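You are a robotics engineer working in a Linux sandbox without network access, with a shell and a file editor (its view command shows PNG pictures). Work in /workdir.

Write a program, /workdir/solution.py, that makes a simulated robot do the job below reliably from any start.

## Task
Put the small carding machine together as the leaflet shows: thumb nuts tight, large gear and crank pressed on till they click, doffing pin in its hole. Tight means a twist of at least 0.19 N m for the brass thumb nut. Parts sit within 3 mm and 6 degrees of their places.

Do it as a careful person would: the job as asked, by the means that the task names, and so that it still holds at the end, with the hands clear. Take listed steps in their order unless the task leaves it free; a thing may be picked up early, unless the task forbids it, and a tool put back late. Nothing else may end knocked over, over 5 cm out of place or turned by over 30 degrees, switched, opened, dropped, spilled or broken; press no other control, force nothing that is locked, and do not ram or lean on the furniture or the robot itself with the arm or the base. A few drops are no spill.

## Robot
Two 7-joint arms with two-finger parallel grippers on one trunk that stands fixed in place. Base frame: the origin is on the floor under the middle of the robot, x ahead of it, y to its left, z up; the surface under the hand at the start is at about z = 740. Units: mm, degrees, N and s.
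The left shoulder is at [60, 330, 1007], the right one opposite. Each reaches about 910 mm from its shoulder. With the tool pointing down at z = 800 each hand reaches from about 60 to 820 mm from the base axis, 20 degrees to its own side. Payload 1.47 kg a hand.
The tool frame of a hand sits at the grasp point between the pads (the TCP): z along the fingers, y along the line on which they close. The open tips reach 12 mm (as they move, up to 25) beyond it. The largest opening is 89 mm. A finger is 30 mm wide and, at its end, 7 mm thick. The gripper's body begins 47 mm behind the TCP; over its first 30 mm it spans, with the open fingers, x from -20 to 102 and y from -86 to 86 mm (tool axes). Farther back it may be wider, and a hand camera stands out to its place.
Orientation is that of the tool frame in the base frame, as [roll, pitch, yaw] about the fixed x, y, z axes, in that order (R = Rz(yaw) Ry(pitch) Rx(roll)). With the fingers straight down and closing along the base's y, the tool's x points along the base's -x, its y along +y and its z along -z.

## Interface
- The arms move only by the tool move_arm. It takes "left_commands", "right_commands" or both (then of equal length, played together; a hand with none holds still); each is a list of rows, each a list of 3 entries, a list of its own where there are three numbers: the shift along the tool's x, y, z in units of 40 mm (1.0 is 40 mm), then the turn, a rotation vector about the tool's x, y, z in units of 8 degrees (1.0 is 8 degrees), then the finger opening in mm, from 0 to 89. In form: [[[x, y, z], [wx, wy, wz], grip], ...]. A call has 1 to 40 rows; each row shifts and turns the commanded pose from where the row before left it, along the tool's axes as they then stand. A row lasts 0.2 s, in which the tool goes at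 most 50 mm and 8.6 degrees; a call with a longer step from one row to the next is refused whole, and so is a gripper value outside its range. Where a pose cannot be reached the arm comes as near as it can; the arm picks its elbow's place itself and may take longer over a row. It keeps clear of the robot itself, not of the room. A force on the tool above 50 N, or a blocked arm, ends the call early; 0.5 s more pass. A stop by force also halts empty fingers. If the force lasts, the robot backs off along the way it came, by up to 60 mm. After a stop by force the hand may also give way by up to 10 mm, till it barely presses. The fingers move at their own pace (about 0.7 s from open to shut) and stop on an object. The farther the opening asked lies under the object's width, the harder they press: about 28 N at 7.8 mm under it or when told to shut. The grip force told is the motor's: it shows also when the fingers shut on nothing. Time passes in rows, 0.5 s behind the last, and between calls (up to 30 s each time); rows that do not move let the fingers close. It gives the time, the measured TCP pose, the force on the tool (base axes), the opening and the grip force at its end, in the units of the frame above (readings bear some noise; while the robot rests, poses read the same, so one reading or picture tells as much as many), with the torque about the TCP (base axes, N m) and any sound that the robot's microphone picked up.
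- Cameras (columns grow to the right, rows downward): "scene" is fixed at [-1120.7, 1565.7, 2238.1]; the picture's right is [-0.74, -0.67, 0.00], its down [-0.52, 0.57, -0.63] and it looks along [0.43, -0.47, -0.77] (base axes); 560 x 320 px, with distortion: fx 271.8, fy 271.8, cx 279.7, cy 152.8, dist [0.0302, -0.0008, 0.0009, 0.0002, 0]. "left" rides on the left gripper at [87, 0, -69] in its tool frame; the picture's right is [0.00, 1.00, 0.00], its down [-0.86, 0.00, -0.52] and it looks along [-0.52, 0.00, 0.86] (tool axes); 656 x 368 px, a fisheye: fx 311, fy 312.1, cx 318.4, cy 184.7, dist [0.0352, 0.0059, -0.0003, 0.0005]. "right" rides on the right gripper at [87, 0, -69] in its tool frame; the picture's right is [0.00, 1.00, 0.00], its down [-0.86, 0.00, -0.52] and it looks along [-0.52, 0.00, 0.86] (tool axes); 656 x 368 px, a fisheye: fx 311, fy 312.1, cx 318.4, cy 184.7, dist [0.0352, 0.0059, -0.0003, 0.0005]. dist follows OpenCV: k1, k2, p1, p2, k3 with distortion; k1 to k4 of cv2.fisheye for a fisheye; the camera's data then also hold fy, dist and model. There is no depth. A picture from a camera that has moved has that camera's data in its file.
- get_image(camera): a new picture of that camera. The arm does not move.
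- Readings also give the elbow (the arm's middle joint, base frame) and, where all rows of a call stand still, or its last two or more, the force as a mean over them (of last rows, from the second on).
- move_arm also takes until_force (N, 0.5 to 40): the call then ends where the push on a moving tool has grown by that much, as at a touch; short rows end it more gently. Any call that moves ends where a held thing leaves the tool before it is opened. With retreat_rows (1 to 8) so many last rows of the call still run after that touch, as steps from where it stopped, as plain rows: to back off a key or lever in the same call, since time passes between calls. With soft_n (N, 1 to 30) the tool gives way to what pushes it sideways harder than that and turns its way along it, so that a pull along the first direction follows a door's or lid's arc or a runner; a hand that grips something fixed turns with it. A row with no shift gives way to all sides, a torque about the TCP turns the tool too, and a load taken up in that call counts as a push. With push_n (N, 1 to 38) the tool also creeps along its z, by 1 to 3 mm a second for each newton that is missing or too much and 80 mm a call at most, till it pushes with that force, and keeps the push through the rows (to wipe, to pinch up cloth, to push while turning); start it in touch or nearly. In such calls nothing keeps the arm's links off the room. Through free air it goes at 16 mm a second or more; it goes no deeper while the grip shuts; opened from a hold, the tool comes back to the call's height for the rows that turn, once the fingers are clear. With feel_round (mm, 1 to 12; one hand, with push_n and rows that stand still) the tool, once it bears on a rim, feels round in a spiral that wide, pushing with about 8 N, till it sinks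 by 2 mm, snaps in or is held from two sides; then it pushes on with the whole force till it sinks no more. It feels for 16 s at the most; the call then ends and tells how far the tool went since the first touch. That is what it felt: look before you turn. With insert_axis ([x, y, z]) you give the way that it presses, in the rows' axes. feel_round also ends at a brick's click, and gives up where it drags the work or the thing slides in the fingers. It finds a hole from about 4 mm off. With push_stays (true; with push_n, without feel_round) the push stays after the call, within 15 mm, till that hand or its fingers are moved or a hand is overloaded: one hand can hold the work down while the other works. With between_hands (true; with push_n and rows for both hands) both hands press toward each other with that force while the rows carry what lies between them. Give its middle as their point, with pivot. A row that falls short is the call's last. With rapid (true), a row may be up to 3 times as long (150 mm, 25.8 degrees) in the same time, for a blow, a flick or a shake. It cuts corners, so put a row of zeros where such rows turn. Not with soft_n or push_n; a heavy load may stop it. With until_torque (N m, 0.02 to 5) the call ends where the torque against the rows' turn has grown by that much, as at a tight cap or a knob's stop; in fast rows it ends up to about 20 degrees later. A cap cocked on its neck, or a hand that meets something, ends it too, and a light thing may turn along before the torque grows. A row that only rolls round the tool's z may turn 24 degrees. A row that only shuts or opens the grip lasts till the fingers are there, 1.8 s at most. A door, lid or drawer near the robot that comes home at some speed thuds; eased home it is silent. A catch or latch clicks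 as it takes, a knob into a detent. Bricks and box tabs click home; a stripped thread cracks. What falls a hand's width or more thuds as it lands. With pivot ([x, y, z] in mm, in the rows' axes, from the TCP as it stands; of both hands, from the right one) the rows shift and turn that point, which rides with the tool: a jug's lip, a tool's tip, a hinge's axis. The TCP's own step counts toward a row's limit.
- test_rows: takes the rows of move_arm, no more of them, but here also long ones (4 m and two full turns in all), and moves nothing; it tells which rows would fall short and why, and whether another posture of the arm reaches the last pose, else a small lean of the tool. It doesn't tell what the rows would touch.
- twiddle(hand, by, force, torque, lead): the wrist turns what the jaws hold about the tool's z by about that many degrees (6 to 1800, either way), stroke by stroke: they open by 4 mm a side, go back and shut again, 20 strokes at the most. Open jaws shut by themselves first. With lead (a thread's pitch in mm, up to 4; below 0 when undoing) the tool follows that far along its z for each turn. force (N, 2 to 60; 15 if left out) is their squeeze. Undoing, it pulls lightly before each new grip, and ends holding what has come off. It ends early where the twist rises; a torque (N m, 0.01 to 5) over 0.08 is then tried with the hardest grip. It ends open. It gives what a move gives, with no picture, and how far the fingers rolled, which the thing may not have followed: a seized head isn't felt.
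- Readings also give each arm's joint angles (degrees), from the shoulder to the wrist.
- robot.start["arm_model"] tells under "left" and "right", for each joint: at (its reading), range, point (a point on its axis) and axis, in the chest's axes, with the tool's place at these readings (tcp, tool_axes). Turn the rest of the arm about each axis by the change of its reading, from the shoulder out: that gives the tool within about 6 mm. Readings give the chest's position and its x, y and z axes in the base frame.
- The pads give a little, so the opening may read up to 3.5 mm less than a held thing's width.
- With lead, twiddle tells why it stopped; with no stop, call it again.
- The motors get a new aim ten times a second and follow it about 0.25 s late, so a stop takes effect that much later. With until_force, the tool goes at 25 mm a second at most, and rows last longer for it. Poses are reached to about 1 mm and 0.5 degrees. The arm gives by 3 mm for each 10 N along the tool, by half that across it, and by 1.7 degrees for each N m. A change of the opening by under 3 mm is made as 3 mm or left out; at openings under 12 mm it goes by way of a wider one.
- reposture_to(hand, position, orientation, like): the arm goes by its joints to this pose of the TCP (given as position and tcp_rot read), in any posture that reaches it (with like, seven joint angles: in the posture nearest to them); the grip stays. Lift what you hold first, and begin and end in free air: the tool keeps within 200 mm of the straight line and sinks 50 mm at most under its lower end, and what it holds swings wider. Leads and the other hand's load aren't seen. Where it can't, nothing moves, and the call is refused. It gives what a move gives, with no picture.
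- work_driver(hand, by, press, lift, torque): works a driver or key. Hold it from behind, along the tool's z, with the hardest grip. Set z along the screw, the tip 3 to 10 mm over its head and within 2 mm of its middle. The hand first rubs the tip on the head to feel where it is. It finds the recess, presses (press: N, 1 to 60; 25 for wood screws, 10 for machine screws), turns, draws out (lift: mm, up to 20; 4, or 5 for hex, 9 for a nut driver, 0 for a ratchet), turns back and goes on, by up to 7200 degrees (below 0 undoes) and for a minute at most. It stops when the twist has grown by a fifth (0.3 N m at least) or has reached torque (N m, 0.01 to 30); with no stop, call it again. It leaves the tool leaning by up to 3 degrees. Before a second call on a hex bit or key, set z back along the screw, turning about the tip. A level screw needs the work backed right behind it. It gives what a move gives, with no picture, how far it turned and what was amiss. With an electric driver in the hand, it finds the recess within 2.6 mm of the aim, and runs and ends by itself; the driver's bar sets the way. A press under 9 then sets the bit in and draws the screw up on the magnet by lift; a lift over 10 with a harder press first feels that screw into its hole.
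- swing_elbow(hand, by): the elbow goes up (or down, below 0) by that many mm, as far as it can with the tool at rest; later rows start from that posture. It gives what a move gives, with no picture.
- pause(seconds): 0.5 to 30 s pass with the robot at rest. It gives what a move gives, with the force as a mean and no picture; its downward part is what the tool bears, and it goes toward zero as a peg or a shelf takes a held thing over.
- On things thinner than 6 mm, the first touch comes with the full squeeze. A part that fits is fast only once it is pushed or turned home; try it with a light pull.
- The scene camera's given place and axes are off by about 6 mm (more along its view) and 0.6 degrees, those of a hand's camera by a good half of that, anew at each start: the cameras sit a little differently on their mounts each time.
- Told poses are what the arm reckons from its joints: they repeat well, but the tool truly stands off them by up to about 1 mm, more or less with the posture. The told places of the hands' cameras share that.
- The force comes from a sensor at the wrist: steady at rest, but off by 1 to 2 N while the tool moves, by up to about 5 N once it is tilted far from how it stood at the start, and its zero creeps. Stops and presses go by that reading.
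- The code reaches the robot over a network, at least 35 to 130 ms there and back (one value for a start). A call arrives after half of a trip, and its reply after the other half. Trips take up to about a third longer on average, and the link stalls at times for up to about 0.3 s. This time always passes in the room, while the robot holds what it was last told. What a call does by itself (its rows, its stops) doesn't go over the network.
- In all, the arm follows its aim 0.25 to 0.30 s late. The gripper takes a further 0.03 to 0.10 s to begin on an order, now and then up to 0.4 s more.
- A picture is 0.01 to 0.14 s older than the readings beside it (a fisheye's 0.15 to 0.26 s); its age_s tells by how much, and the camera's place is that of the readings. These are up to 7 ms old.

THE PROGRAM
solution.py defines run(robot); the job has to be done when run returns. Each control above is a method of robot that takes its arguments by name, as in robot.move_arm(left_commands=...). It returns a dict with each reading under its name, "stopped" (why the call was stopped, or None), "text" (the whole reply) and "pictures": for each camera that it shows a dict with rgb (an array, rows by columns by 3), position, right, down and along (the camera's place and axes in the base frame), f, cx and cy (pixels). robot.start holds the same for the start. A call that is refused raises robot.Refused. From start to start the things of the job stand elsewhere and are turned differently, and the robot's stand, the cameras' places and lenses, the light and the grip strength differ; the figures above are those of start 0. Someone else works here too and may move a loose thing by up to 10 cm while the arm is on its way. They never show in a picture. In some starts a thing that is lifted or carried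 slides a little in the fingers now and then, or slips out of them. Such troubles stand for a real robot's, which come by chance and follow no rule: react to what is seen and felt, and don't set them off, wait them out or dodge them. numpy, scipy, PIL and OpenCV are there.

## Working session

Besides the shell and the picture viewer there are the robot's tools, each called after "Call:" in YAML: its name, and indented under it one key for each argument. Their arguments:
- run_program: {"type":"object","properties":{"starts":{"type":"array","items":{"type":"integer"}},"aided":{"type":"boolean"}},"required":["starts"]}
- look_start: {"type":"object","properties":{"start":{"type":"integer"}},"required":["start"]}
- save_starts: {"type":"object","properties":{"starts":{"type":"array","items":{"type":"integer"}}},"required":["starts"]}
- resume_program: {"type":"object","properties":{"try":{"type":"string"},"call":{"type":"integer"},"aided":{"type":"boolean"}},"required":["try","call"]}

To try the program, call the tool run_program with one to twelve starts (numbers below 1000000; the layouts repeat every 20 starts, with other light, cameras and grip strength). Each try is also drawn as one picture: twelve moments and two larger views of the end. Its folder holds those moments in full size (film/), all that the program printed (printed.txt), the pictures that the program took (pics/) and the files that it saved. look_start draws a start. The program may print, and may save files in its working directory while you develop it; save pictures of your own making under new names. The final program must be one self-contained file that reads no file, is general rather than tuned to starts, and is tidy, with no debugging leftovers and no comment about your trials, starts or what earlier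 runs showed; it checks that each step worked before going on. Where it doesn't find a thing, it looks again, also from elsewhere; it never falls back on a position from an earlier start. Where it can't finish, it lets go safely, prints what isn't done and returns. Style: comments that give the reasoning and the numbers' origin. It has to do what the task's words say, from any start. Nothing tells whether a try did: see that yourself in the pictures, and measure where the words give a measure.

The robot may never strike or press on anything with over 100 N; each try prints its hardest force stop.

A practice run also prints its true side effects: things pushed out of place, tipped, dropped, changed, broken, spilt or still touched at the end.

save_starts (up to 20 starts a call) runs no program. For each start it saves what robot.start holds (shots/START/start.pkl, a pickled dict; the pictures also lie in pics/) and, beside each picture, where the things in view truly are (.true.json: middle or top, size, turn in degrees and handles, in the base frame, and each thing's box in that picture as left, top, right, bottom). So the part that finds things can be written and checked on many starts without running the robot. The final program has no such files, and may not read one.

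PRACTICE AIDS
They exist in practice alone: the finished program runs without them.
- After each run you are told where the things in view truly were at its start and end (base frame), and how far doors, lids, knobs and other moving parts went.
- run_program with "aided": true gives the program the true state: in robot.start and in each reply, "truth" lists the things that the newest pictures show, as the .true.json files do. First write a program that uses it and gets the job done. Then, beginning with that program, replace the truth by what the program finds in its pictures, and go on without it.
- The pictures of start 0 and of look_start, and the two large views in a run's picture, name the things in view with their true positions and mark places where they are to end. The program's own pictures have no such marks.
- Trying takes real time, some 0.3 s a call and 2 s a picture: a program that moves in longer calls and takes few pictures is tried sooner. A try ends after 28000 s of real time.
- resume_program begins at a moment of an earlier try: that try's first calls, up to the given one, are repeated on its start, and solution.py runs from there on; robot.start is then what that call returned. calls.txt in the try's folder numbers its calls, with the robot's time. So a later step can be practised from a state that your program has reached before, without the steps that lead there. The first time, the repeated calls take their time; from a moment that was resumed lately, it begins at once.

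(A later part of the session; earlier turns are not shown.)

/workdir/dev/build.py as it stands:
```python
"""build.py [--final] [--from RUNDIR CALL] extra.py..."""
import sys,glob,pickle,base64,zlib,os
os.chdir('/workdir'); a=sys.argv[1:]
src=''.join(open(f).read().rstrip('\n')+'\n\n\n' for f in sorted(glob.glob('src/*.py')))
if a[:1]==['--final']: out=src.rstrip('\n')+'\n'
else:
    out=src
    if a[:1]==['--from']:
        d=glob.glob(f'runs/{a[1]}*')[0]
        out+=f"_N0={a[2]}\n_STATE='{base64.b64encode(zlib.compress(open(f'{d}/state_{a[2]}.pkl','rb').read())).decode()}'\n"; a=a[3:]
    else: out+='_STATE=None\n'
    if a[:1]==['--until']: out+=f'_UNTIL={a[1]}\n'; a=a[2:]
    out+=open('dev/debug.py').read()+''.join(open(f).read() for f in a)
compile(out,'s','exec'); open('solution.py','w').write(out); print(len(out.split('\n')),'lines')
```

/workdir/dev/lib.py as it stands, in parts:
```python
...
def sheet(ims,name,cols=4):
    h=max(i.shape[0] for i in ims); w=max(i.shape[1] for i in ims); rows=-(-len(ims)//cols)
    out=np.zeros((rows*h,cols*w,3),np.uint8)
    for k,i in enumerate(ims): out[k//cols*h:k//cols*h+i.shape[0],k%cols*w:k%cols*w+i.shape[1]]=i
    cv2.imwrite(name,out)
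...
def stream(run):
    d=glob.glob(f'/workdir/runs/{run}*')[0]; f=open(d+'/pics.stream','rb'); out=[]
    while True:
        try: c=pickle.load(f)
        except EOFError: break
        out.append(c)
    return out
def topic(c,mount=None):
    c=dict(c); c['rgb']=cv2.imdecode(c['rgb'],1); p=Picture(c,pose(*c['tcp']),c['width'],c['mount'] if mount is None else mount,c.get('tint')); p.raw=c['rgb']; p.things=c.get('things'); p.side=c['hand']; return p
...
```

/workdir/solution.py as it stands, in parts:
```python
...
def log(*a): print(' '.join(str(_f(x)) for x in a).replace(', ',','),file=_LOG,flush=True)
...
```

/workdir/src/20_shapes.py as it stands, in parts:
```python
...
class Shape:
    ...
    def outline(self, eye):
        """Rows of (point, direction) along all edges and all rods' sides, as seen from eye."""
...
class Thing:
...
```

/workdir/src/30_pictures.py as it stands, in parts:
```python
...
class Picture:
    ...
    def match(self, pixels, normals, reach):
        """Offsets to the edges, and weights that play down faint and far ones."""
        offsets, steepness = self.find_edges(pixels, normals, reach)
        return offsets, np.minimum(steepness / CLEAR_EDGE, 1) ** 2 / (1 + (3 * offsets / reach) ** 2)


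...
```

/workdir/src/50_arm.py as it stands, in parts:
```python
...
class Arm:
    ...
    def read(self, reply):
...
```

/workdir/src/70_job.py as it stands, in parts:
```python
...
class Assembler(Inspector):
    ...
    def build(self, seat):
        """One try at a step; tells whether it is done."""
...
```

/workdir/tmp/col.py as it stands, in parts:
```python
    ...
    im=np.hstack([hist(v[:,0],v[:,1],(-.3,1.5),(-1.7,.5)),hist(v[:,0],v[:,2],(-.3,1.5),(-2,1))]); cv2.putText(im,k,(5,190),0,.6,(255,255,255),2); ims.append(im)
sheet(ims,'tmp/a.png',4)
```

```bash
cd /workdir; python3 dev/build.py
```

```text
1863 lines
```

Call:
run_program:
  starts: [60,63,69,74]

```text
start 60: the program ran to its end; ended at 1157 s after 533 calls; force stops 0; side effects: none; picture: runs/020_start60/film.png
truly, at the start (base frame, mm): carder frame middle [530.0, -68.0, 792.0], turned -17.0 degrees; bronze bearing block middle [461.0, 321.0, 757.0], turned -90.0 degrees; bronze bearing block middle [416.0, 260.0, 757.0], turned -90.0 degrees; bronze bearing block middle [406.0, 320.0, 757.0], turned -90.0 degrees; bronze bearing block middle [362.0, 215.0, 757.0], turned -90.0 degrees; white feed pan middle [601.0, 245.0, 767.0], turned -90.0 degrees; small toothed roller middle [541.0, -279.0, 767.0], turned -80.0 degrees; large toothed drum middle [555.0, -404.0, 800.0], turned -80.0 degrees; dark cap rail middle [521.0, 420.0, 759.0], turned 0.0 degrees; black brush post middle [481.0, 281.0, 795.0], turned -90.0 degrees; dark cap rail middle [521.0, 376.0, 759.0], turned 0.0 degrees; black brush post middle [482.0, 245.0, 795.0], turned -90.0 degrees; small orange gear middle [431.0, -433.0, 755.0], turned 179.0 degrees; small packing brush middle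 [578.0, 330.0, 760.0], turned -90.0 degrees; red doffing pin middle [483.0, 207.0, 805.0], turned -90.0 degrees; brass thumb nut middle [353.0, 417.0, 755.0], turned -90.0 degrees
truly, at the end (base frame, mm): carder frame middle [489.0, 64.0, 792.0], turned 0.0 degrees; bronze bearing block middle [548.0, 3.0, 813.0], turned 180.0 degrees; bronze bearing block middle [470.0, 3.0, 813.0], turned -1.0 degrees; bronze bearing block middle [550.0, 124.0, 813.0], turned 179.0 degrees; bronze bearing block middle [471.0, 125.0, 813.0], turned 0.0 degrees; white feed pan middle [392.0, 64.0, 811.0], turned -1.0 degrees; small toothed roller middle [534.0, -236.0, 767.0], turned 101.0 degrees; large toothed drum middle [577.0, -90.0, 821.0], turned -75.0 degrees; dark cap rail middle [521.0, 420.0, 759.0], turned 0.0 degrees; black brush post middle [481.0, 281.0, 795.0], turned -90.0 degrees; dark cap rail middle [521.0, 376.0, 759.0], turned 0.0 degrees; black brush post middle [482.0, 245.0, 795.0], turned -90.0 degrees; small orange gear middle [431.0, -433.0, 755.0], turned 179.0 degrees; small packing brush middle [578.0, 330.0, 760.0], turned -90.0 degrees; red doffing pin middle [483.0, 207.0, 805.0], turned -90.0 degrees; brass thumb nut middle [353.0, 417.0, 755.0], turned -90.0 degrees
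#197 Trying again, as the right arm did not get through: stopped in row 14 (right hand): the held thing left the tool; the commanded pose is now the measur
#213 Trying again, as the drum is gone.
#276 Trying again, as no drum was found.
#329 Trying again, as no drum was found.
#380 Trying again, as no drum was found.
#431 Trying again, as no drum was found.
#481 Trying again, as no drum was found.
#533 Trying again, as no drum was found.
#533 STOPPED at step 6 no drum was found

start 63: the program ran to its end; ended at 287 s after 126 calls; force stops 0; side effects: none; picture: runs/020_start63/film.png
truly, at the start (base frame, mm): carder frame middle [434.0, 1.0, 792.0], turned -162.0 degrees; bronze bearing block middle [402.0, 320.0, 757.0], turned -90.0 degrees; bronze bearing block middle [382.0, 272.0, 757.0], turned 23.0 degrees; bronze bearing block middle [347.0, 320.0, 757.0], turned -90.0 degrees; bronze bearing block middle [302.0, 215.0, 757.0], turned -90.0 degrees; white feed pan middle [541.0, 244.0, 767.0], turned -90.0 degrees; small toothed roller middle [521.0, -218.0, 767.0], turned -93.0 degrees; large toothed drum middle [507.0, -342.0, 800.0], turned -93.0 degrees; dark cap rail middle [533.0, 455.0, 746.0], turned 0.0 degrees; black brush post middle [422.0, 280.0, 795.0], turned -90.0 degrees; dark cap rail middle [528.0, 386.0, 758.0], turned 7.0 degrees; black brush post middle [422.0, 244.0, 795.0], turned -90.0 degrees; small orange gear middle [371.0, -360.0, 755.0], turned -93.0 degrees; small packing brush middle [519.0, 329.0, 760.0], turned -90.0 degrees; red doffing pin middle [424.0, 206.0, 805.0], turned -90.0 degrees; brass thumb nut middle [278.0, 416.0, 755.0], turned -107.0 degrees
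truly, at the end (base frame, mm): carder frame middle [475.0, 12.0, 797.0], turned 57.0 degrees; bronze bearing block middle [402.0, 320.0, 757.0], turned -90.0 degrees; bronze bearing block middle [382.0, 272.0, 757.0], turned 23.0 degrees; bronze bearing block middle [347.0, 320.0, 757.0], turned -90.0 degrees; bronze bearing block middle [302.0, 215.0, 757.0], turned -90.0 degrees; white feed pan middle [541.0, 244.0, 767.0], turned -90.0 degrees; small toothed roller middle [521.0, -218.0, 767.0], turned -93.0 degrees; large toothed drum middle [507.0, -342.0, 800.0], turned -93.0 degrees; dark cap rail middle [533.0, 455.0, 746.0], turned 0.0 degrees; black brush post middle [422.0, 280.0, 795.0], turned -90.0 degrees; dark cap rail middle [528.0, 386.0, 758.0], turned 7.0 degrees; black brush post middle [422.0, 244.0, 795.0], turned -90.0 degrees; small orange gear middle [371.0, -360.0, 755.0], turned -93.0 degrees; small packing brush middle [519.0, 329.0, 760.0], turned -90.0 degrees; red doffing pin middle [424.0, 206.0, 805.0], turned -90.0 degrees; brass thumb nut middle [278.0, 416.0, 755.0], turned -107.0 degrees
#62 Trying again, as the right arm did not get through: out of reach.
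#77 Trying again, as the right arm did not get through: out of reach.
#95 Trying again, as the frame caught on something.
#112 Trying again, as the frame was not found.
#126 Trying again, as the frame was not found.
#126 Trying again, as no way was found to turn the frame.
#126 Trying again, as no way was found to turn the frame.
#126 Trying again, as no way was found to turn the frame.
#126 STOPPED at step 0 no way was found to turn the frame

start 69: the program ran to its end; ended at 201 s after 85 calls; force stops 0; side effects: none; picture: runs/020_start69/film.png
truly, at the start (base frame, mm): carder frame middle [604.0, -133.0, 792.0], turned -24.0 degrees; bronze bearing block middle [552.0, 220.0, 757.0], turned -90.0 degrees; bronze bearing block middle [508.0, 126.0, 757.0], turned 162.0 degrees; bronze bearing block middle [497.0, 220.0, 757.0], turned -90.0 degrees; bronze bearing block middle [451.0, 145.0, 757.0], turned -173.0 degrees; white feed pan middle [691.0, 144.0, 767.0], turned -90.0 degrees; small toothed roller middle [660.0, -405.0, 767.0], turned -90.0 degrees; large toothed drum middle [652.0, -530.0, 800.0], turned -90.0 degrees; dark cap rail middle [612.0, 319.0, 759.0], turned 0.0 degrees; black brush post middle [572.0, 180.0, 795.0], turned -90.0 degrees; dark cap rail middle [612.0, 275.0, 759.0], turned 0.0 degrees; black brush post middle [572.0, 144.0, 795.0], turned -90.0 degrees; small orange gear middle [507.0, -544.0, 755.0], turned 53.0 degrees; small packing brush middle [669.0, 229.0, 760.0], turned -90.0 degrees; red doffing pin middle [574.0, 106.0, 805.0], turned -90.0 degrees; brass thumb nut middle [444.0, 317.0, 755.0], turned -90.0 degrees
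truly, at the end (base frame, mm): carder frame middle [588.0, -44.0, 792.0], turned -5.0 degrees; bronze bearing block middle [500.0, -160.0, 751.0], turned 60.0 degrees; bronze bearing block middle [508.0, 126.0, 757.0], turned 162.0 degrees; bronze bearing block middle [497.0, 220.0, 757.0], turned -90.0 degrees; bronze bearing block middle [451.0, 145.0, 757.0], turned -173.0 degrees; white feed pan middle [691.0, 144.0, 767.0], turned -90.0 degrees; small toothed roller middle [660.0, -405.0, 767.0], turned -90.0 degrees; large toothed drum middle [652.0, -530.0, 800.0], turned -90.0 degrees; dark cap rail middle [612.0, 319.0, 759.0], turned 0.0 degrees; black brush post middle [572.0, 180.0, 795.0], turned -90.0 degrees; dark cap rail middle [612.0, 275.0, 759.0], turned 0.0 degrees; black brush post middle [572.0, 144.0, 795.0], turned -90.0 degrees; small orange gear middle [507.0, -544.0, 755.0], turned 53.0 degrees; small packing brush middle [669.0, 229.0, 760.0], turned -90.0 degrees; red doffing pin middle [574.0, 106.0, 805.0], turned -90.0 degrees; brass thumb nut middle [444.0, 317.0, 755.0], turned -90.0 degrees
#85 Trying again, as no way for the left arm.
#85 Trying again, as no way for the left arm.
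#85 Trying again, as no way for the left arm.
#85 Trying again, as no way for the left arm.
#85 Trying again, as no way for the left arm.
#85 Trying again, as no way for the left arm.
#85 Trying again, as no way for the left arm.
#85 STOPPED at step 1 no way for the left arm

start 74: the program ran to its end; ended at 554 s after 291 calls; force stops 0; side effects: none; picture: runs/020_start74/film.png
truly, at the start (base frame, mm): carder frame middle [495.0, -57.0, 792.0], turned -19.0 degrees; bronze bearing block middle [342.0, 422.0, 757.0], turned 12.0 degrees; bronze bearing block middle [424.0, 263.0, 757.0], turned -9.0 degrees; bronze bearing block middle [397.0, 320.0, 757.0], turned -90.0 degrees; bronze bearing block middle [362.0, 261.0, 757.0], turned -139.0 degrees; white feed pan middle [591.0, 244.0, 767.0], turned -90.0 degrees; small toothed roller middle [558.0, -286.0, 767.0], turned -81.0 degrees; large toothed drum middle [570.0, -411.0, 800.0], turned -81.0 degrees; dark cap rail middle [512.0, 419.0, 759.0], turned 0.0 degrees; black brush post middle [472.0, 280.0, 795.0], turned -90.0 degrees; dark cap rail middle [512.0, 375.0, 759.0], turned 0.0 degrees; black brush post middle [472.0, 244.0, 795.0], turned -90.0 degrees; small orange gear middle [425.0, -420.0, 755.0], turned -37.0 degrees; small packing brush middle [569.0, 329.0, 760.0], turned -90.0 degrees; red doffing pin middle [474.0, 206.0, 805.0], turned -90.0 degrees; brass thumb nut middle [301.0, 270.0, 751.0], turned -64.0 degrees
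truly, at the end (base frame, mm): carder frame middle [485.0, 53.0, 792.0], turned 0.0 degrees; bronze bearing block middle [465.0, 114.0, 813.0], turned -179.0 degrees; bronze bearing block middle [544.0, -7.0, 813.0], turned 0.0 degrees; bronze bearing block middle [544.0, 114.0, 813.0], turned -179.0 degrees; bronze bearing block middle [466.0, -8.0, 813.0], turned -180.0 degrees; white feed pan middle [388.0, 52.0, 811.0], turned 0.0 degrees; small toothed roller middle [545.0, -389.0, 767.0], turned 79.0 degrees; large toothed drum middle [572.0, -321.0, 805.0], turned -86.0 degrees; dark cap rail middle [512.0, 419.0, 759.0], turned 0.0 degrees; black brush post middle [472.0, 280.0, 795.0], turned -90.0 degrees; dark cap rail middle [512.0, 375.0, 759.0], turned 0.0 degrees; black brush post middle [472.0, 244.0, 795.0], turned -90.0 degrees; small orange gear middle [425.0, -447.0, 755.0], turned -45.0 degrees; small packing brush middle [569.0, 329.0, 760.0], turned -90.0 degrees; red doffing pin middle [474.0, 206.0, 805.0], turned -90.0 degrees; brass thumb nut middle [344.0, 317.0, 755.0], turned -90.0 degrees
#153 Trying again, as the left arm did not get through: stopped in row 9 (left hand): the held thing left the tool; the commanded pose is now the measured 
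#289 Trying again, as the drum has shifted in the fingers.
#291 STOPPED at step 6 the right arm did not get through: stopped in row 12 (right hand): the held thing left the tool; the commanded pose is now the measured one
```

```bash
cd /workdir; cat > dev/l.sh <<'E'
#!/bin/bash
# l.sh RUN FROM TO : log lines between two call numbers, compact
f=$(ls -d /workdir/runs/$1*|head -1)/log.txt
awk -v a=$2 -v b=$3 '{ if (match($0,/^  #[0-9]+/)) n=substr($0,4,RLENGTH-3)+0; if (n>=a && n<=b) print }' $f | sed -e 's/move_ [a-z_]*=/mv/' -e 's/; the commanded pose is now the measured one//' -e 's/ (\(left\|right\) hand)//' -e 's/\.0\b//g' | if [ -z "$4" ]; then sed -e 's/ M \[[^]]*\]//' -e 's/ ely -*[0-9]*//' | grep -v ' image '; else cat; fi | cut -c1-${W:-230}
E
chmod +x dev/l.sh; grep -h '==' runs/020_start60/log.txt; dev/l.sh 020_start60 50 105
```

```text
== STEP 0 frame call 52 real 163 cpu 43
== STEP 1 block call 74 real 243 cpu 45
== STEP 2 block call 95 real 295 cpu 47
== STEP 3 block call 116 real 351 cpu 50
== STEP 4 block call 138 real 407 cpu 52
== STEP 5 pan call 159 real 476 cpu 54
== STEP 6 drum call 179 real 526 cpu 55
  #50 t94 r mv8 [409,-335.2,949.8] [-179.9,0,140] F [0,0.2,-0.4] w 88.8 0.2 q [38,-28,-36,141,-18,63,-126]
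  #51 t95 r swing by=150 [409.1,-335.1,949.6] [-179.9,0,140] F [0,-0.1,-0.2] w 88.8 0 q [29,-25,-28,142,-13,62,-130] right hand out of reach,approached as far as the arm can: row 1
found frame <[527.5,-67.1,740] hx-16.8 z[0,-0,1]> 0.62
found tray <[492.5,315.6,740] hx0.1 z[-0,-0,1]> 0.51
found tray <[479.3,-355.5,740] hx10.2 z[0,0,1]> 0.51
found drum <[568.9,-400.4,799.6] hx-79.8 z[-0.984,-0.177,-0.001]> 0.43
found large gear <[374,-315.3,747] hx0 z[0.001,-0.005,1]> 0.71
found small gear <[429.4,-432.3,746.9] hx0 z[0.001,-0.01,1]> 0.58
found roller <[547,-277.4,767.5] hx-79.5 z[-0.983,-0.182,-0.001]> 0.45
found crank <[353.6,-418.8,746.5] hx-79 z[0.004,0.02,1]> 0.61
found pan <[601.9,243.7,745] hx-89.9 z[-0.009,0.01,1]> 0.64
found brush <[579.9,329.4,745.9] hx90 z[-0.004,-0.004,1]> 0.58
found rail <[522.3,375.7,751.7] hx0 z[-0.001,-0.029,1]> 0.57
found rail <[522.3,419.5,751.8] hx0.1 z[-0.004,0.012,1]> 0.52
found rack <[482.1,241.1,744.7] hx-179.8 z[0.007,0.01,1]> 0.49
found pin <[481.6,207.9,745.2] hx0 z[0.037,-0.032,0.999]> 0.44
found post <[482.5,280,759.7] hx0 z[0.001,0.003,1]> 0.48
found post <[482.5,244,759.3] hx0 z[0.002,-0.003,1]> 0.45
found nut <[353.3,367.6,744.7] hx0 z[0.036,-0.025,0.999]> 0.69
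found nut <[353.1,417.8,745.2] hx0 z[0.041,-0.029,0.999]> 0.67
found nut <[352.7,317.5,744.6] hx0.1 z[0.065,-0.029,0.997]> 0.66
found nut <[353.2,266.8,743.9] hx0 z[0.036,0.008,0.999]> 0.63
found block <[462.4,320.7,744.1] hx90.6 z[-0.003,-0.025,1]> 0.57
found block <[417.3,260.2,744.1] hx90.2 z[-0.003,-0.013,1]> 0.53
found block <[407.2,320.9,744.4] hx89.7 z[-0.006,-0.041,0.999]> 0.5
found block <[362.2,214.4,766] hx90.4 z[0.017,-0.008,-1]> 0.45
mount [2.65,-1.8,-0.6] [-0.27,0.07,0.32]
mount [1.31,2.54,-5.44] [-0.08,-0.37,-0.34]
room [275,-625] [1095,630] 740
== STEP 0 frame call 52 real 163 cpu 43
  #53 t129 r mv19 [300.9,-380.3,1250.9] [179.9,0,0.1] F [0.3,0.2,-0.3] w 88.8 0.1 q [-8,-32,-2,97,-1,115,-10]
  #54 t134 l mv22 [528.2,-65.5,947.3] [-179.8,0.2,45] F [0.3,0.3,0.4] w 88.8 0.1 q [11,36,42,80,-24,74,99]
  #55 t136 l mv2 [527.2,-66.6,950.5] [-179.9,0.2,44.5] F [-0.1,0.4,0.2] w 88.8 0.1 q [11,36,42,79,-24,74,98]
  #56 t137 l swing by=150 [527,-66.6,950.8] [180,0,44.5] F [-0.1,0,0.2] w 88.8 0.1 q [32,29,11,80,-6,71,88] left hand out of reach,approached as far as the arm can: row 1
  #58 t142 l mv23 [527.1,-66.9,950.5] [179.9,-0.1,-125.5] F [0,0.1,0.3] w 88.8 0.1 q [13,34,38,80,-21,74,-73]
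  #59 t143 l swing by=150 [527.1,-67,950.7] [179.9,-0.1,-125.4] F [0.2,0.3,0.3] w 88.8 0.2 q [19,32,29,80,-15,72,-76] left hand out of reach,approached as far as the arm can: row 1
frame left True <[530.5,-69,740] hx-17.1 z[-0,-0,1]> by [3,-1.9,0,-0,-0,-0.3] w 0.73
  #61 t146 l mv7 [481.5,-53.9,874] [179.9,0.2,-107] F [0.3,0,0.3] w 36.8 0 q [20,27,26,100,-14,57,-56]
  #63 t148 l mv6 [481,-53.5,815.9] [-179.9,-0.3,-107.1] F [0.1,0.2,0.3] w 36.8 0 q [21,32,25,103,-16,49,-54]
  #64 t150 l mv7 until_f=5 [481.7,-54,793.3] [179.8,0.2,-107.1] F [0,0.4,0.3] w 36.8 0 q [22,34,24,103,-18,47,-53]
  #65 t151 l mv2 [481.2,-53.7,793.4] [179.8,0.2,-107] F [-2.2,1.7,1.5] w 17.2 28.2 q [22,34,24,103,-18,47,-53]
  #66 t153 l mv8 [486,-54.3,818] [173.1,0.1,-106.9] F [0.9,0.1,-14.4] w 16.8 28 q [21,37,25,94,-14,60,-57]
  #67 t164 l mv36 until_f=15 [444,61.4,820.9] [173.5,-0.2,-91.3] F [-1.1,-3,-12] w 17.2 27.5 q [9,17,25,122,-5,48,-54]
  #68 t166 l mv12 until_f=11 [439.2,62.3,802.6] [178.3,0,-90.6] F [-2.4,-1.4,-11.2] w 17.2 28.3 q [11,16,24,128,-9,39,-49] STOP 9: touch
  #69 t168 l mv2 [439.1,62.1,802.8] [178.5,-0.1,-90.7] F [0.2,0.2,0.1] w 22.8 0.1 q [11,16,24,128,-9,39,-49]
  #70 t169 l mv5 [441.9,62.6,846.8] [178,-0.2,-90.2] F [-0.1,0.2,0] w 22.8 0.1 q [9,11,26,126,-5,46,-52]
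  #71 t171 l mv5 [489.6,60,949.2] [179.5,0.2,-117.2] F [0.1,0.2,0.2] w 22.8 0 q [6,9,27,110,-5,63,-81]
  #73 t176 l mv23 [489.6,60.2,949.6] [179.8,0.2,53.3] F [-0.1,0.4,-0.1] w 22.8 0.1 q [18,8,15,110,-2,62,87]
frame left True <[490.1,61.9,740] hx-1.1 z[-0,0,1]> by [1,1.7,0,-0,-0,0.2] w 0.67
== STEP 1 block call 74 real 243 cpu 45
  #75 t181 l mv18 [463.6,320.7,843.9] [179.9,-0.3,33.4] F [0,0.1,0.2] w 22.8 0.1 q [3,-1,-2,141,0,40,35]
  #77 t184 l mv10 [463.2,320.2,843.4] [-179.9,0.1,-36.5] F [0.1,0.1,0.2] w 22.8 0.1 q [4,-1,-2,141,0,40,-35]
refit block True <[462,320.5,745.4] hx90.7 z[-0,-0,1]> by [-0.5,-0.2,1.3,-1.5,0.2,0.1] w 0.49 [0.43,0.5]
  #79 t190 l mv24 [460.3,320.5,824.8] [-179.8,0.2,90.9] F [0,0.4,0.4] w 36.8 0.2 q [-2,1,4,142,0,37,92]
refit block True <[462.3,320.2,746.1] hx90.1 z[-0,-0,1]> by [0.3,-0.2,0.7,0,-0,-0.6] w 0.51 [0.44,0.5,0.58]
  #81 t191 l mv3 [463,320.4,803.4] [179.9,-0.3,90.1] F [0,0.3,0.4] w 36.8 0 q [-2,4,4,143,-1,33,92]
  #82 t193 l mv7 until_f=5 [462.3,320.5,780.9] [-180,0.2,90.1] F [0.1,0.3,0.2] w 36.8 0.1 q [-2,8,3,143,-1,29,92]
  #83 t194 l mv2 [462.4,320.5,781] [-180,0.2,90.1] F [0.5,0.2,0.2] w 24.8 27.7 q [-2,8,3,143,-1,29,92]
  #84 t196 l mv6 [462.8,320.8,816.2] [-180,0.2,90.1] F [0.1,0.3,-0.6] w 24.8 27.7 q [-2,2,3,142,0,35,91]
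fetched block left final True tilt 0.2 goal <[549,-0.3,802.2] hx-1.1 z[-0,0,1]>
  #85 t201 l mv21 [549.2,-0.4,883.3] [179.8,-0.1,-1.1] F [-0.1,0.3,-0.7] w 24.8 28 q [18,29,20,94,-11,59,40]
hold block [-0.27,-0.02,-0.03] [0.02,0.08,-0.01] agree [0.43,0.47] frame 0.5
  #87 t203 l mv5 [549.7,-0.9,865.1] [-179.7,0,-1.1] F [0.1,0.3,-0.7] w 24.8 28.1 q [18,30,20,94,-12,57,40]
     rel [0.2,-0.4,28.1,0.3,-0.1,-0]
  #88 t207 l mv16 until_f=4 [549.5,-0.1,837.2] [-179.8,0.5,-1.1] F [-0.2,0.7,0.5] w 24.8 27.8 q [18,33,19,96,-12,54,41] STOP 16: touch
     rel [-0.3,0.3,0.2,0.2,0.4,-0]
  #89 t208 l mv2 [549.5,-0.1,837.1] [-179.8,0.5,-1.1] F [0,0.3,0.3] w 30.4 0.1 q [18,33,19,96,-12,54,41]
  #90 t210 l mv5 [549.6,-0.3,882.1] [-179.8,0.5,-1.1] F [0,0.4,0.2] w 30.4 0 q [18,29,20,93,-11,60,40]
  #91 t211 l mv2 [549.5,-0.5,914.8] [179.8,0,0.9] F [0,0.5,0.1] w 30.4 0.1 q [18,27,20,91,-10,63,41]
  #93 t213 l mv10 [548.7,0.5,914.8] [-179.8,-0.1,-69.1] F [0.1,0.2,0] w 30.4 0 q [10,28,30,92,-16,64,-25]
  #94 t214 l swing by=150 [548.7,0.3,914.8] [-179.9,-0.1,-69] F [0,0.4,0.3] w 30.4 0.2 q [19,26,19,92,-9,63,-29] left hand out of reach,approached as far as the arm can: row 1
confirm block [0.1,-0.1,-0.4,0.3,0,0.1] w 0.53
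confirm block [0.3,0.2,-1,1,0.1,-0.1] w 0.55
== STEP 2 block call 95 real 295 cpu 47
  #96 t219 l mv17 [407.1,320.6,845.2] [-179.8,0.2,-36.7] F [-0.1,0.4,0] w 30.4 0.2 q [-2,-12,3,152,1,40,-36]
  #98 t222 l mv10 [406.4,320.7,843.9] [180,0.2,33.5] F [-0.2,0.4,0] w 30.4 0.1 q [-9,-12,11,152,4,40,32]
refit block True <[407.2,320.4,746] hx90.2 z[-0,-0,1]> by [-0,-0.5,1.5,-2.4,0.3,0.5] w 0.46 [0.5,0.42]
  #100 t226 l mv9 [408.1,320.5,825.3] [-179.9,-0.1,90.4] F [-0.4,0.4,0.3] w 36.4 0.1 q [-15,-9,17,152,4,36,89]
refit block True <[407.2,320.4,746] hx90.1 z[-0,-0,1]> by [-0,-0,0,0,-0,-0.2] w 0.49 [0.49,0.42,0.54]
  #102 t227 l mv3 [406.3,320,803.7] [179.6,-0.2,89.7] F [-0.2,0.6,0.3] w 36.4 0 q [-15,-5,17,154,3,31,89]
  #103 t229 l mv7 until_f=5 [407.5,320,780.9] [-179.9,0.4,90.3] F [0,0.6,0.2] w 36.4 0.1 q [-16,0,17,154,1,26,91]
  #104 t230 l mv2 [407.4,320.1,780.8] [-179.9,0.4,90.3] F [-0.1,0.5,0.3] w 24.8 27.5 q [-16,0,17,154,1,26,91]
  #105 t232 l mv6 [407.2,320.4,815.7] [-179.9,0.4,90.3] F [-0.1,0.2,-0.8] w 24.8 27.7 q [-15,-7,17,153,4,34,88]
fetched block left final True tilt 0.41 goal <[551.2,121.7,802.2] hx-1.1 z[-0,0,1]>
```

```bash
cd /workdir; dev/l.sh 020_start60 183 200 1; echo; dev/l.sh 020_start74 150 154; dev/l.sh 020_start74 280 291 1
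```

```text
  #183 image right P55
  #184 t377 r mv23 [489.8,61.6,950] [179.9,-0.1,127.4] F [0.1,0.6,-0.1] M [-0.09,0.02,0] w 88.8 0.1 q [-3,36,60,89,-32,74,-66] ely -293
  #185 t379 r swing by=150 [489.9,61.6,949.5] [-179.8,-0.1,127.3] F [0.4,0.7,-0.3] M [-0.11,0.07,0] w 88.8 0 q [19,25,29,90,-13,68,-77] ely -253 right hand out of reach,approached as far as the arm can: row 1
  #186 image right P56
frame right True <[486.1,63.3,740] hx-0.6 z[-0,-0,1]> by [-4,1.4,0,0,-0,0.4] w 0.63
  #187 t382 r mv14 [554.5,-402.8,953] [-179.6,0,26.7] F [-0.3,0.7,0] M [-0.1,-0.04,0.01] w 88.8 0.1 q [-11,7,3,111,0,62,-35] ely -344
  #188 image right P57
  #189 t385 r mv10 [555,-403.2,953.9] [-180,-0.2,-43.6] F [-0.2,0.6,-0.1] M [-0.09,-0.02,0.01] w 88.8 0.1 q [-7,6,-1,112,0,62,35] ely -342
  #190 image right P58
refit drum True <[569.2,-400.1,800] hx-79.6 z[-0.984,-0.181,0]> by [0.3,0.3,0.4,-0,0,0.2] w 0.5 [0.47,0.49]
  #191 t391 r mv21 [470.9,-377,846.9] [140.1,-0.2,10.4] F [-0.1,0.5,0] M [-0.07,0.01,0] w 20 0.1 q [2,4,8,140,-55,52,41] ely -320
  #192 image right P59
refit drum True <[569.3,-400.3,800.1] hx-79.7 z[-0.984,-0.179,0]> by [0.1,-0.3,0.1,0,0,-0.1] w 0.47 [0.46,0.5,0.43]
  #193 t392 r mv3 [474.7,-392.6,829.6] [140.1,0.2,10.6] F [-0.4,0.2,-0.1] M [-0.01,-0.01,0.03] w 20 0 q [1,6,7,139,-58,50,42] ely -323
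  #194 t394 r mv7 until_f=5 [476.8,-406.5,813.6] [140.1,0.2,10.1] F [0.2,0.7,-0.2] M [-0.1,0.04,-0.03] w 20 0.1 q [0,9,6,139,-62,48,44] ely -326
  #195 t396 r mv2 [476.8,-406.5,813.5] [140,0,10.1] F [-1.2,1,-0.3] M [-0.04,0.08,0.07] w 8 28.1 q [0,9,6,139,-62,48,45] ely -326
  #196 t397 r mv6 [476.4,-406.2,848.2] [139.9,0,10.1] F [0.1,0.2,-4.5] M [-0.02,0.41,-0.01] w 8 27.8 q [0,4,6,139,-57,50,39] ely -325
fetched drum right final True tilt 40.1 goal <[546.1,62.6,818] hx-0.6 z[-0.011,-1,-0]>
  #197 t401 r mv16 [534,-30.9,917] [140,0.1,88.9] F [-0.1,0.5,-0.3] M [-0.08,-0.03,-0.03] w 0 22.8 q [16,8,21,127,-67,28,3] ely -288 STOP 14: the held thing left the tool
!! Trying again,as the right arm did not get through: stopped in row 14: the held thing left the tool.
  #198 t402 r mv2 [533.9,-30.9,916.7] [140,0.1,88.9] F [0.1,0.7,-0.2] M [-0.09,-0.01,-0.04] w 6 0 q [16,8,21,127,-67,28,3] ely -288
  #199 t405 r mv10 until_f=10 [505.1,-30.5,951.5] [140,0.1,88.9] F [0.2,0.4,-0.5] M [-0.06,-0.02,-0.01] w 6 0.1 q [16,0,23,131,-57,29,-4] ely -298
  #200 t408 r mv12 [485.9,63.8,979.5] [-179.9,-0.1,127.6] F [-0.1,0.8,-0.2] M [-0.13,-0.01,0.01] w 6 0.1 q [21,23,27,87,-11,72,-78] ely -251

  #150 t296 l mv7 until_f=5 [342.2,420.1,779.9] [-179.9,0.1,11.9] F [0.5,0.7,0.7] w 36.4 0 q [-13,-9,-5,164,-2,25,-4]
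  #151 t297 l mv2 [342.5,421.2,780.1] [-179.9,0.1,12] F [0.2,0.5,0.9] w 24.8 27.9 q [-13,-9,-6,164,-2,25,-4]
  #152 t299 l mv6 [342.9,420.8,815.1] [-179.9,0.1,12] F [0.6,0.7,-0.2] w 24.8 28.3 q [-13,-17,-5,163,-3,34,-4]
fetched block left final True tilt 0.14 goal <[464.9,112.3,802.2] hx0.1 z[0,-0,1]>
  #153 t302 l mv9 [463,111.8,885.3] [180,0.2,0.3] F [0.4,0.6,0.6] w 0 20.1 q [9,4,20,127,-2,50,30] heard: thud STOP 9: the held thing left the tool
!! Trying again,as the left arm did not get through: stopped in row 9: the held thing left the tool.
  #154 t303 l mv2 [463.2,111.4,885.4] [179.9,0.1,0.2] F [0.4,0.6,0.8] w 5.9 0 q [9,4,20,127,-2,50,30]
  #280 t536 r mv4 [530.6,-41.5,877.4] [140,2.6,88.3] F [-0.6,-2.5,-4.8] M [-0.07,0.25,-0.19] w 8 28.3 q [14,12,22,127,-76,30,11] ely -284
     rel [-1.5,-2.3,47.7,0,0.1,-0]
  #281 t538 r mv26 until_f=4 [531,-40.9,876.9] [140,2.5,88.2] F [0.1,-0.9,-3.6] M [-0.01,0.19,-0.15] w 8 27.7 q [14,12,22,127,-76,30,11] ely -283 STOP 4: touch
     rel [-1,-1.7,47.4,0.1,0.1,-0.1]
  #282 t539 r mv4 [531.7,-41.3,879.4] [140.1,2.6,88] F [-0.2,-2.8,-4.3] M [-0.09,0.2,-0.24] w 8 27.6 q [14,12,22,127,-75,30,10] ely -284
     rel [0,-2.2,49.7,0,0.2,-0.3]
  #283 t541 r mv27 until_f=4 [531.4,-40.4,876.7] [140,2.5,88.2] F [-0.5,-1,-3] M [0,0.2,-0.14] w 8 27.5 q [15,12,22,127,-76,30,11] ely -283 STOP 5: touch
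     rel [-0.6,-1.2,47.2,0.1,0.1,-0.1]
  #284 t542 r mv4 [532.9,-42.2,878.7] [140,2.7,88.5] F [-0.2,-2.4,-5] M [-0.06,0.28,-0.2] w 8 28.4 q [14,12,22,127,-76,30,10] ely -284
     rel [0.4,-3,48.9,-0.1,0.1,0.2]
  #285 t544 r mv27 until_f=4 [532.7,-42.3,877.7] [139.9,2.5,88.6] F [-0.1,-0.8,-3.8] M [-0.04,0.24,-0.18] w 8 27.6 q [14,12,22,127,-76,29,11] ely -284 STOP 3: touch
     rel [0.1,-3.1,48.2,0.1,-0,0.3]
  #286 t545 r mv4 [533.9,-41.2,879] [140.2,3.1,88] F [-0.8,-3.5,-5.2] M [-0.18,0.27,-0.28] w 8 27.7 q [15,12,22,126,-75,30,10] ely -283
     rel [2.2,-2.2,48.5,-0.5,0.3,-0.3]
  #287 t547 r mv27 until_f=4 [533.3,-39.4,876] [139.9,2.7,88.3] F [-0.2,-0.7,-3.4] M [-0.01,0.22,-0.18] w 8 28 q [15,13,22,127,-76,30,11] ely -282 STOP 5: touch
     rel [1.2,-0.3,46.2,-0.1,-0,-0]
  #288 t549 r mv8 [533.5,-39.3,915.3] [140,2.7,88.4] F [-0.6,-0.6,-3.6] M [-0.03,0.24,-0.13] w 8 27.7 q [14,8,23,127,-67,31,2] ely -289
  #289 image right P74
!! Trying again,as the drum has shifted in the fingers.
  #290 t551 r mv5 until_f=8 [533.8,-40,924.9] [139.9,2.7,88.4] F [-0.5,-0.4,-3.5] M [0,0.23,-0.11] w 8 27.6 q [13,6,24,127,-65,31,0] ely -291
  #291 t554 r mv12 [491.8,-411.8,845] [140.3,2.7,7.1] F [-0.3,-0.9,0.7] M [0.11,-0.03,-0.01] w 0 22.3 q [-1,9,6,133,-54,54,36] ely -326 STOP 12: the held thing left the tool
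!! STOPPED at step 6 the right arm did not get through: stopped in row 12: the held thing left the tool
```

```bash
cd /workdir; dev/l.sh 020_start74 205 224 1; grep -c . runs/020_start74/log.txt; echo; dev/l.sh 020_start69 74 85; cat > dev/v.py <<'E'
"""v.py RUN p1 p2 ... : pictures with the believed things drawn in -> tmp/a.png"""
exec(open('/workdir/dev/lib.py').read())
a=sys.argv[1:]; ims=[]; S=None; draw=True; z=float(os.environ.get('Z',0.98))
for x in a:
    if x=='raw': draw=False; continue
    if 'start' in x: S=stream(x); continue
    c=S[int(x)]; p=topic(c); th=[Thing(KINDS[n].shape,T) for n,T,s in c['things']]
    items=[(t.shape,t.T) for t,(n,_,_) in zip(th,c['things']) if n!='tray'] if draw else []
    im=np.clip(p.raw,0,255).astype(np.uint8)[:,:,::-1].copy(); im=cv2.resize(im,None,fx=z,fy=z,interpolation=cv2.INTER_CUBIC)
    for sh,T in items:
        for u,v in (p.outline(sh,T,th)[2]+.5)*z-.5: cv2.circle(im,(int(u*16),int(v*16)),6,(255,255,0),-1,cv2.LINE_AA,4)
    cv2.putText(im,f'P{x} #{c["call"]}',(4,14),0,.5,(0,0,255),2); ims.append(im)
sheet(ims,'tmp/a.png',min(len(ims),int(os.environ.get('C',2))))
E
grep -n 'image' runs/020_start74/log.txt | awk '{print $2,$5}' | sed -n '66,76p' | tr '\n' ' '; python3 dev/v.py 020_start74 73 74 020_start60 59 63
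```

```text
  #205 t406 l mv10 [465.7,111.9,915.1] [179.7,0,-63.5] F [0.5,0.5,0.3] M [-0.09,0.08,0] w 30.4 0.1 q [23,2,5,124,0,55,-35] ely 302
  #206 image left P61
confirm block [-0,-0.1,-0.1,0,-0,0.2] w 0.57
confirm block [-0,-0,-0.4,0.1,-0.5,0.2] w 0.57
== STEP 5 pan call 206 real 575 cpu 37
  #207 t408 l mv6 [590.6,243.5,879.3] [-179.8,0.1,-44.1] F [0.5,0.6,0.6] M [-0.09,0.09,0.01] w 30.4 0 q [12,18,-4,109,1,53,-36] ely 303
  #208 image left P62
  #209 t411 l mv10 [591.4,242.8,879.1] [179.7,0,25.6] F [0.5,0.6,0.6] M [-0.08,0.1,0.01] w 30.4 0.1 q [20,19,-12,109,5,53,31] ely 291
  #210 image left P63
refit pan True <[591,242.5,745] hx-90.2 z[-0,-0,1]> by [-0,-0.2,-0.6,0.2,-0.1,-0.3] w 0.62 [0.53,0.64]
  #211 t413 l mv5 [590.3,289,828.4] [179.8,0.1,0] F [0.6,0.5,0.5] M [-0.06,0.11,0.01] w 14.3 0.1 q [13,22,-9,113,5,46,1] ely 303
  #212 image left P64
refit pan True <[590.9,242.2,745.5] hx-90.1 z[0,-0,1]> by [-0.2,-0.3,0.5,0,0,0] w 0.59 [0.54,0.56,0.59]
  #213 t415 l mv3 [591.7,289.8,806.1] [-179.7,-0.1,-0.4] F [0.7,0.8,0.6] M [-0.12,0.12,0] w 14.3 0.2 q [13,25,-9,113,5,43,1] ely 301
  #214 t417 l mv7 until_f=5 [591.3,290,784.2] [179.8,0,-0.4] F [0.8,0.7,0.7] M [-0.1,0.14,0.01] w 14.3 0 q [12,27,-8,114,6,40,0] ely 300
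  #215 t418 l mv2 [591.2,290,784.2] [179.9,0,-0.4] F [1.2,0.7,0.7] M [-0.06,0.13,0.01] w 2.8 25.5 q [12,27,-8,114,6,40,0] ely 300
  #216 t420 l mv6 [590.7,290.4,818.9] [179.9,0,-0.4] F [0.6,0.8,-0.6] M [-0.07,0.11,0] w 2.8 25.3 q [12,23,-8,113,5,44,0] ely 303
fetched pan left final True tilt 0.1 goal <[387,51,790.2] hx0.1 z[0,-0,1]>
  #217 t425 l mv21 [340.2,50,889.6] [-179.8,0.2,90.1] F [0.7,0.9,-0.6] M [-0.13,0.14,0.01] w 2.8 25.2 q [31,-8,14,139,3,49,133] ely 315
  #218 image left P65
hold pan [0.02,0.87,4.21] [0.75,-0.28,0.05] agree [0.19,0.68] frame 0.44
  #219 t427 l mv4 [338.8,51.3,873.6] [179.1,-0.7,90.3] F [0.6,0.7,-0.5] M [-0.1,0.12,0] w 2.8 25.1 q [31,-7,14,141,1,46,135] ely 311
     rel [0.7,0.6,40.6,0.4,-0.1,0.1]
  #220 t429 l mv23 until_f=4 [338.6,51.2,869] [179.1,-0.4,90.3] F [0.1,1.1,1] M [-0.13,0.1,-0.01] w 2.8 25.3 q [31,-6,14,141,1,44,135] ely 309 STOP 5: touch
     rel [0.5,0.3,36,0.1,-0.1,0.1]
  #221 t430 l mv4 [338.8,51.1,872.7] [179.1,-0.5,90.3] F [0.4,0.5,-0.8] M [-0.07,0.11,0] w 2.8 24.8 q [31,-7,15,141,1,45,135] ely 310
     rel [0.7,0.3,39.7,0.2,-0.1,0.1]
  #222 t432 l mv22 until_f=4 [339.2,50.8,869] [179.2,-0.3,90.2] F [0.3,1.2,1.1] M [-0.16,0.12,0] w 2.8 25.7 q [31,-6,14,141,1,44,135] ely 309 STOP 4: touch
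     rel [1,-0.3,36,0,-0,0]
  #223 t433 l mv4 [339.2,52.1,871.9] [179.2,-0.4,90.3] F [0.3,0.6,-0.8] M [-0.08,0.09,0] w 2.8 25.2 q [31,-7,14,141,1,45,134] ely 311
     rel [1,1.2,38.9,0.1,-0,0.1]
  #224 t438 l mv22 until_f=4 [339.5,52.5,834.5] [179.4,0.2,89.8] F [0.5,0.6,0.5] M [-0.14,0.14,0.02] w 2.8 25.8 q [30,-2,15,144,0,38,134] ely 298 STOP 22: touch
     rel [1.2,0.7,1.3,-0.5,0.2,-0.4]
429

refit block True <[551.1,219.9,745.5] hx90.6 z[-0,-0,1]> by [-0.5,-0.1,-0.4,-0.2,0.3,0.7] w 0.55 [0.48,0.55]
  #75 t177 l mv17 [550.2,219.9,824.4] [-179.9,0,90.5] F [-0.5,0.2,0] w 36.3 0.1 q [20,18,-8,120,3,43,101]
refit block True <[551.2,219.9,745.6] hx90.2 z[-0,-0,1]> by [0.1,0,0,0,-0,-0.4] w 0.57 [0.49,0.55,0.64]
  #77 t178 l mv3 [551.2,219.6,802.8] [-179.9,0,90.5] F [-0.4,0.4,-0.2] w 36.3 0.2 q [20,20,-7,120,4,40,100]
  #78 t180 l mv7 until_f=5 [551.8,219.8,780.9] [180,0,90.1] F [-0.7,0.3,-0.2] w 36.3 0.2 q [20,23,-7,121,5,37,100]
  #79 t182 l mv2 [551.8,219.7,781] [-179.9,0,90] F [-0.6,0.2,0.4] w 24.9 28 q [20,23,-7,121,5,37,100]
  #80 t184 l mv6 [551.9,219.3,816.1] [180,0,90] F [-0.5,0.3,-1.2] w 24.9 27.8 q [20,19,-8,120,4,42,100]
fetched block left final False tilt 0 goal <[500,-160,740] hx-120 z[0,0,1]>
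  #81 t193 l mv40 [500.5,-159.8,823] [-179.8,0.2,-119.8] F [-0.3,0.7,-0.5] w 24.9 28 q [31,49,25,74,-22,62,-61]
  #82 t194 l mv2 [500.9,-160.1,810.5] [-179.8,0.1,-119.8] F [-0.5,0.3,-0.8] w 24.9 27.4 q [32,50,25,74,-22,61,-60]
  #83 t198 l mv14 until_f=3 [500.1,-159.7,774.8] [179.8,0,-119.8] F [-0.3,0.4,0] w 24.9 27.5 q [32,53,24,74,-23,58,-60] STOP 14: touch
  #84 t199 l mv2 [500.2,-159.7,774.8] [179.8,0,-119.7] F [-0.5,0.3,0.1] w 30.3 0.1 q [32,53,24,74,-23,58,-60]
  #85 t200 l mv5 [499.9,-160,819.9] [179.8,0,-119.8] F [-0.3,0.4,-0.1] w 30.3 0.2 q [32,49,25,73,-21,62,-61]
!! Trying again,as no way for the left arm.
!! Trying again,as no way for the left arm.
!! Trying again,as no way for the left arm.
!! Trying again,as no way for the left arm.
!! Trying again,as no way for the left arm.
!! Trying again,as no way for the left arm.
!! Trying again,as no way for the left arm.
!! STOPPED at step 1 no way for the left arm
#218 P65 #228 P66 #230 P67 #234 P68 #237 P69 #239 P70 #241 P71 #243 P72 #250 P73 #289 P74 
```

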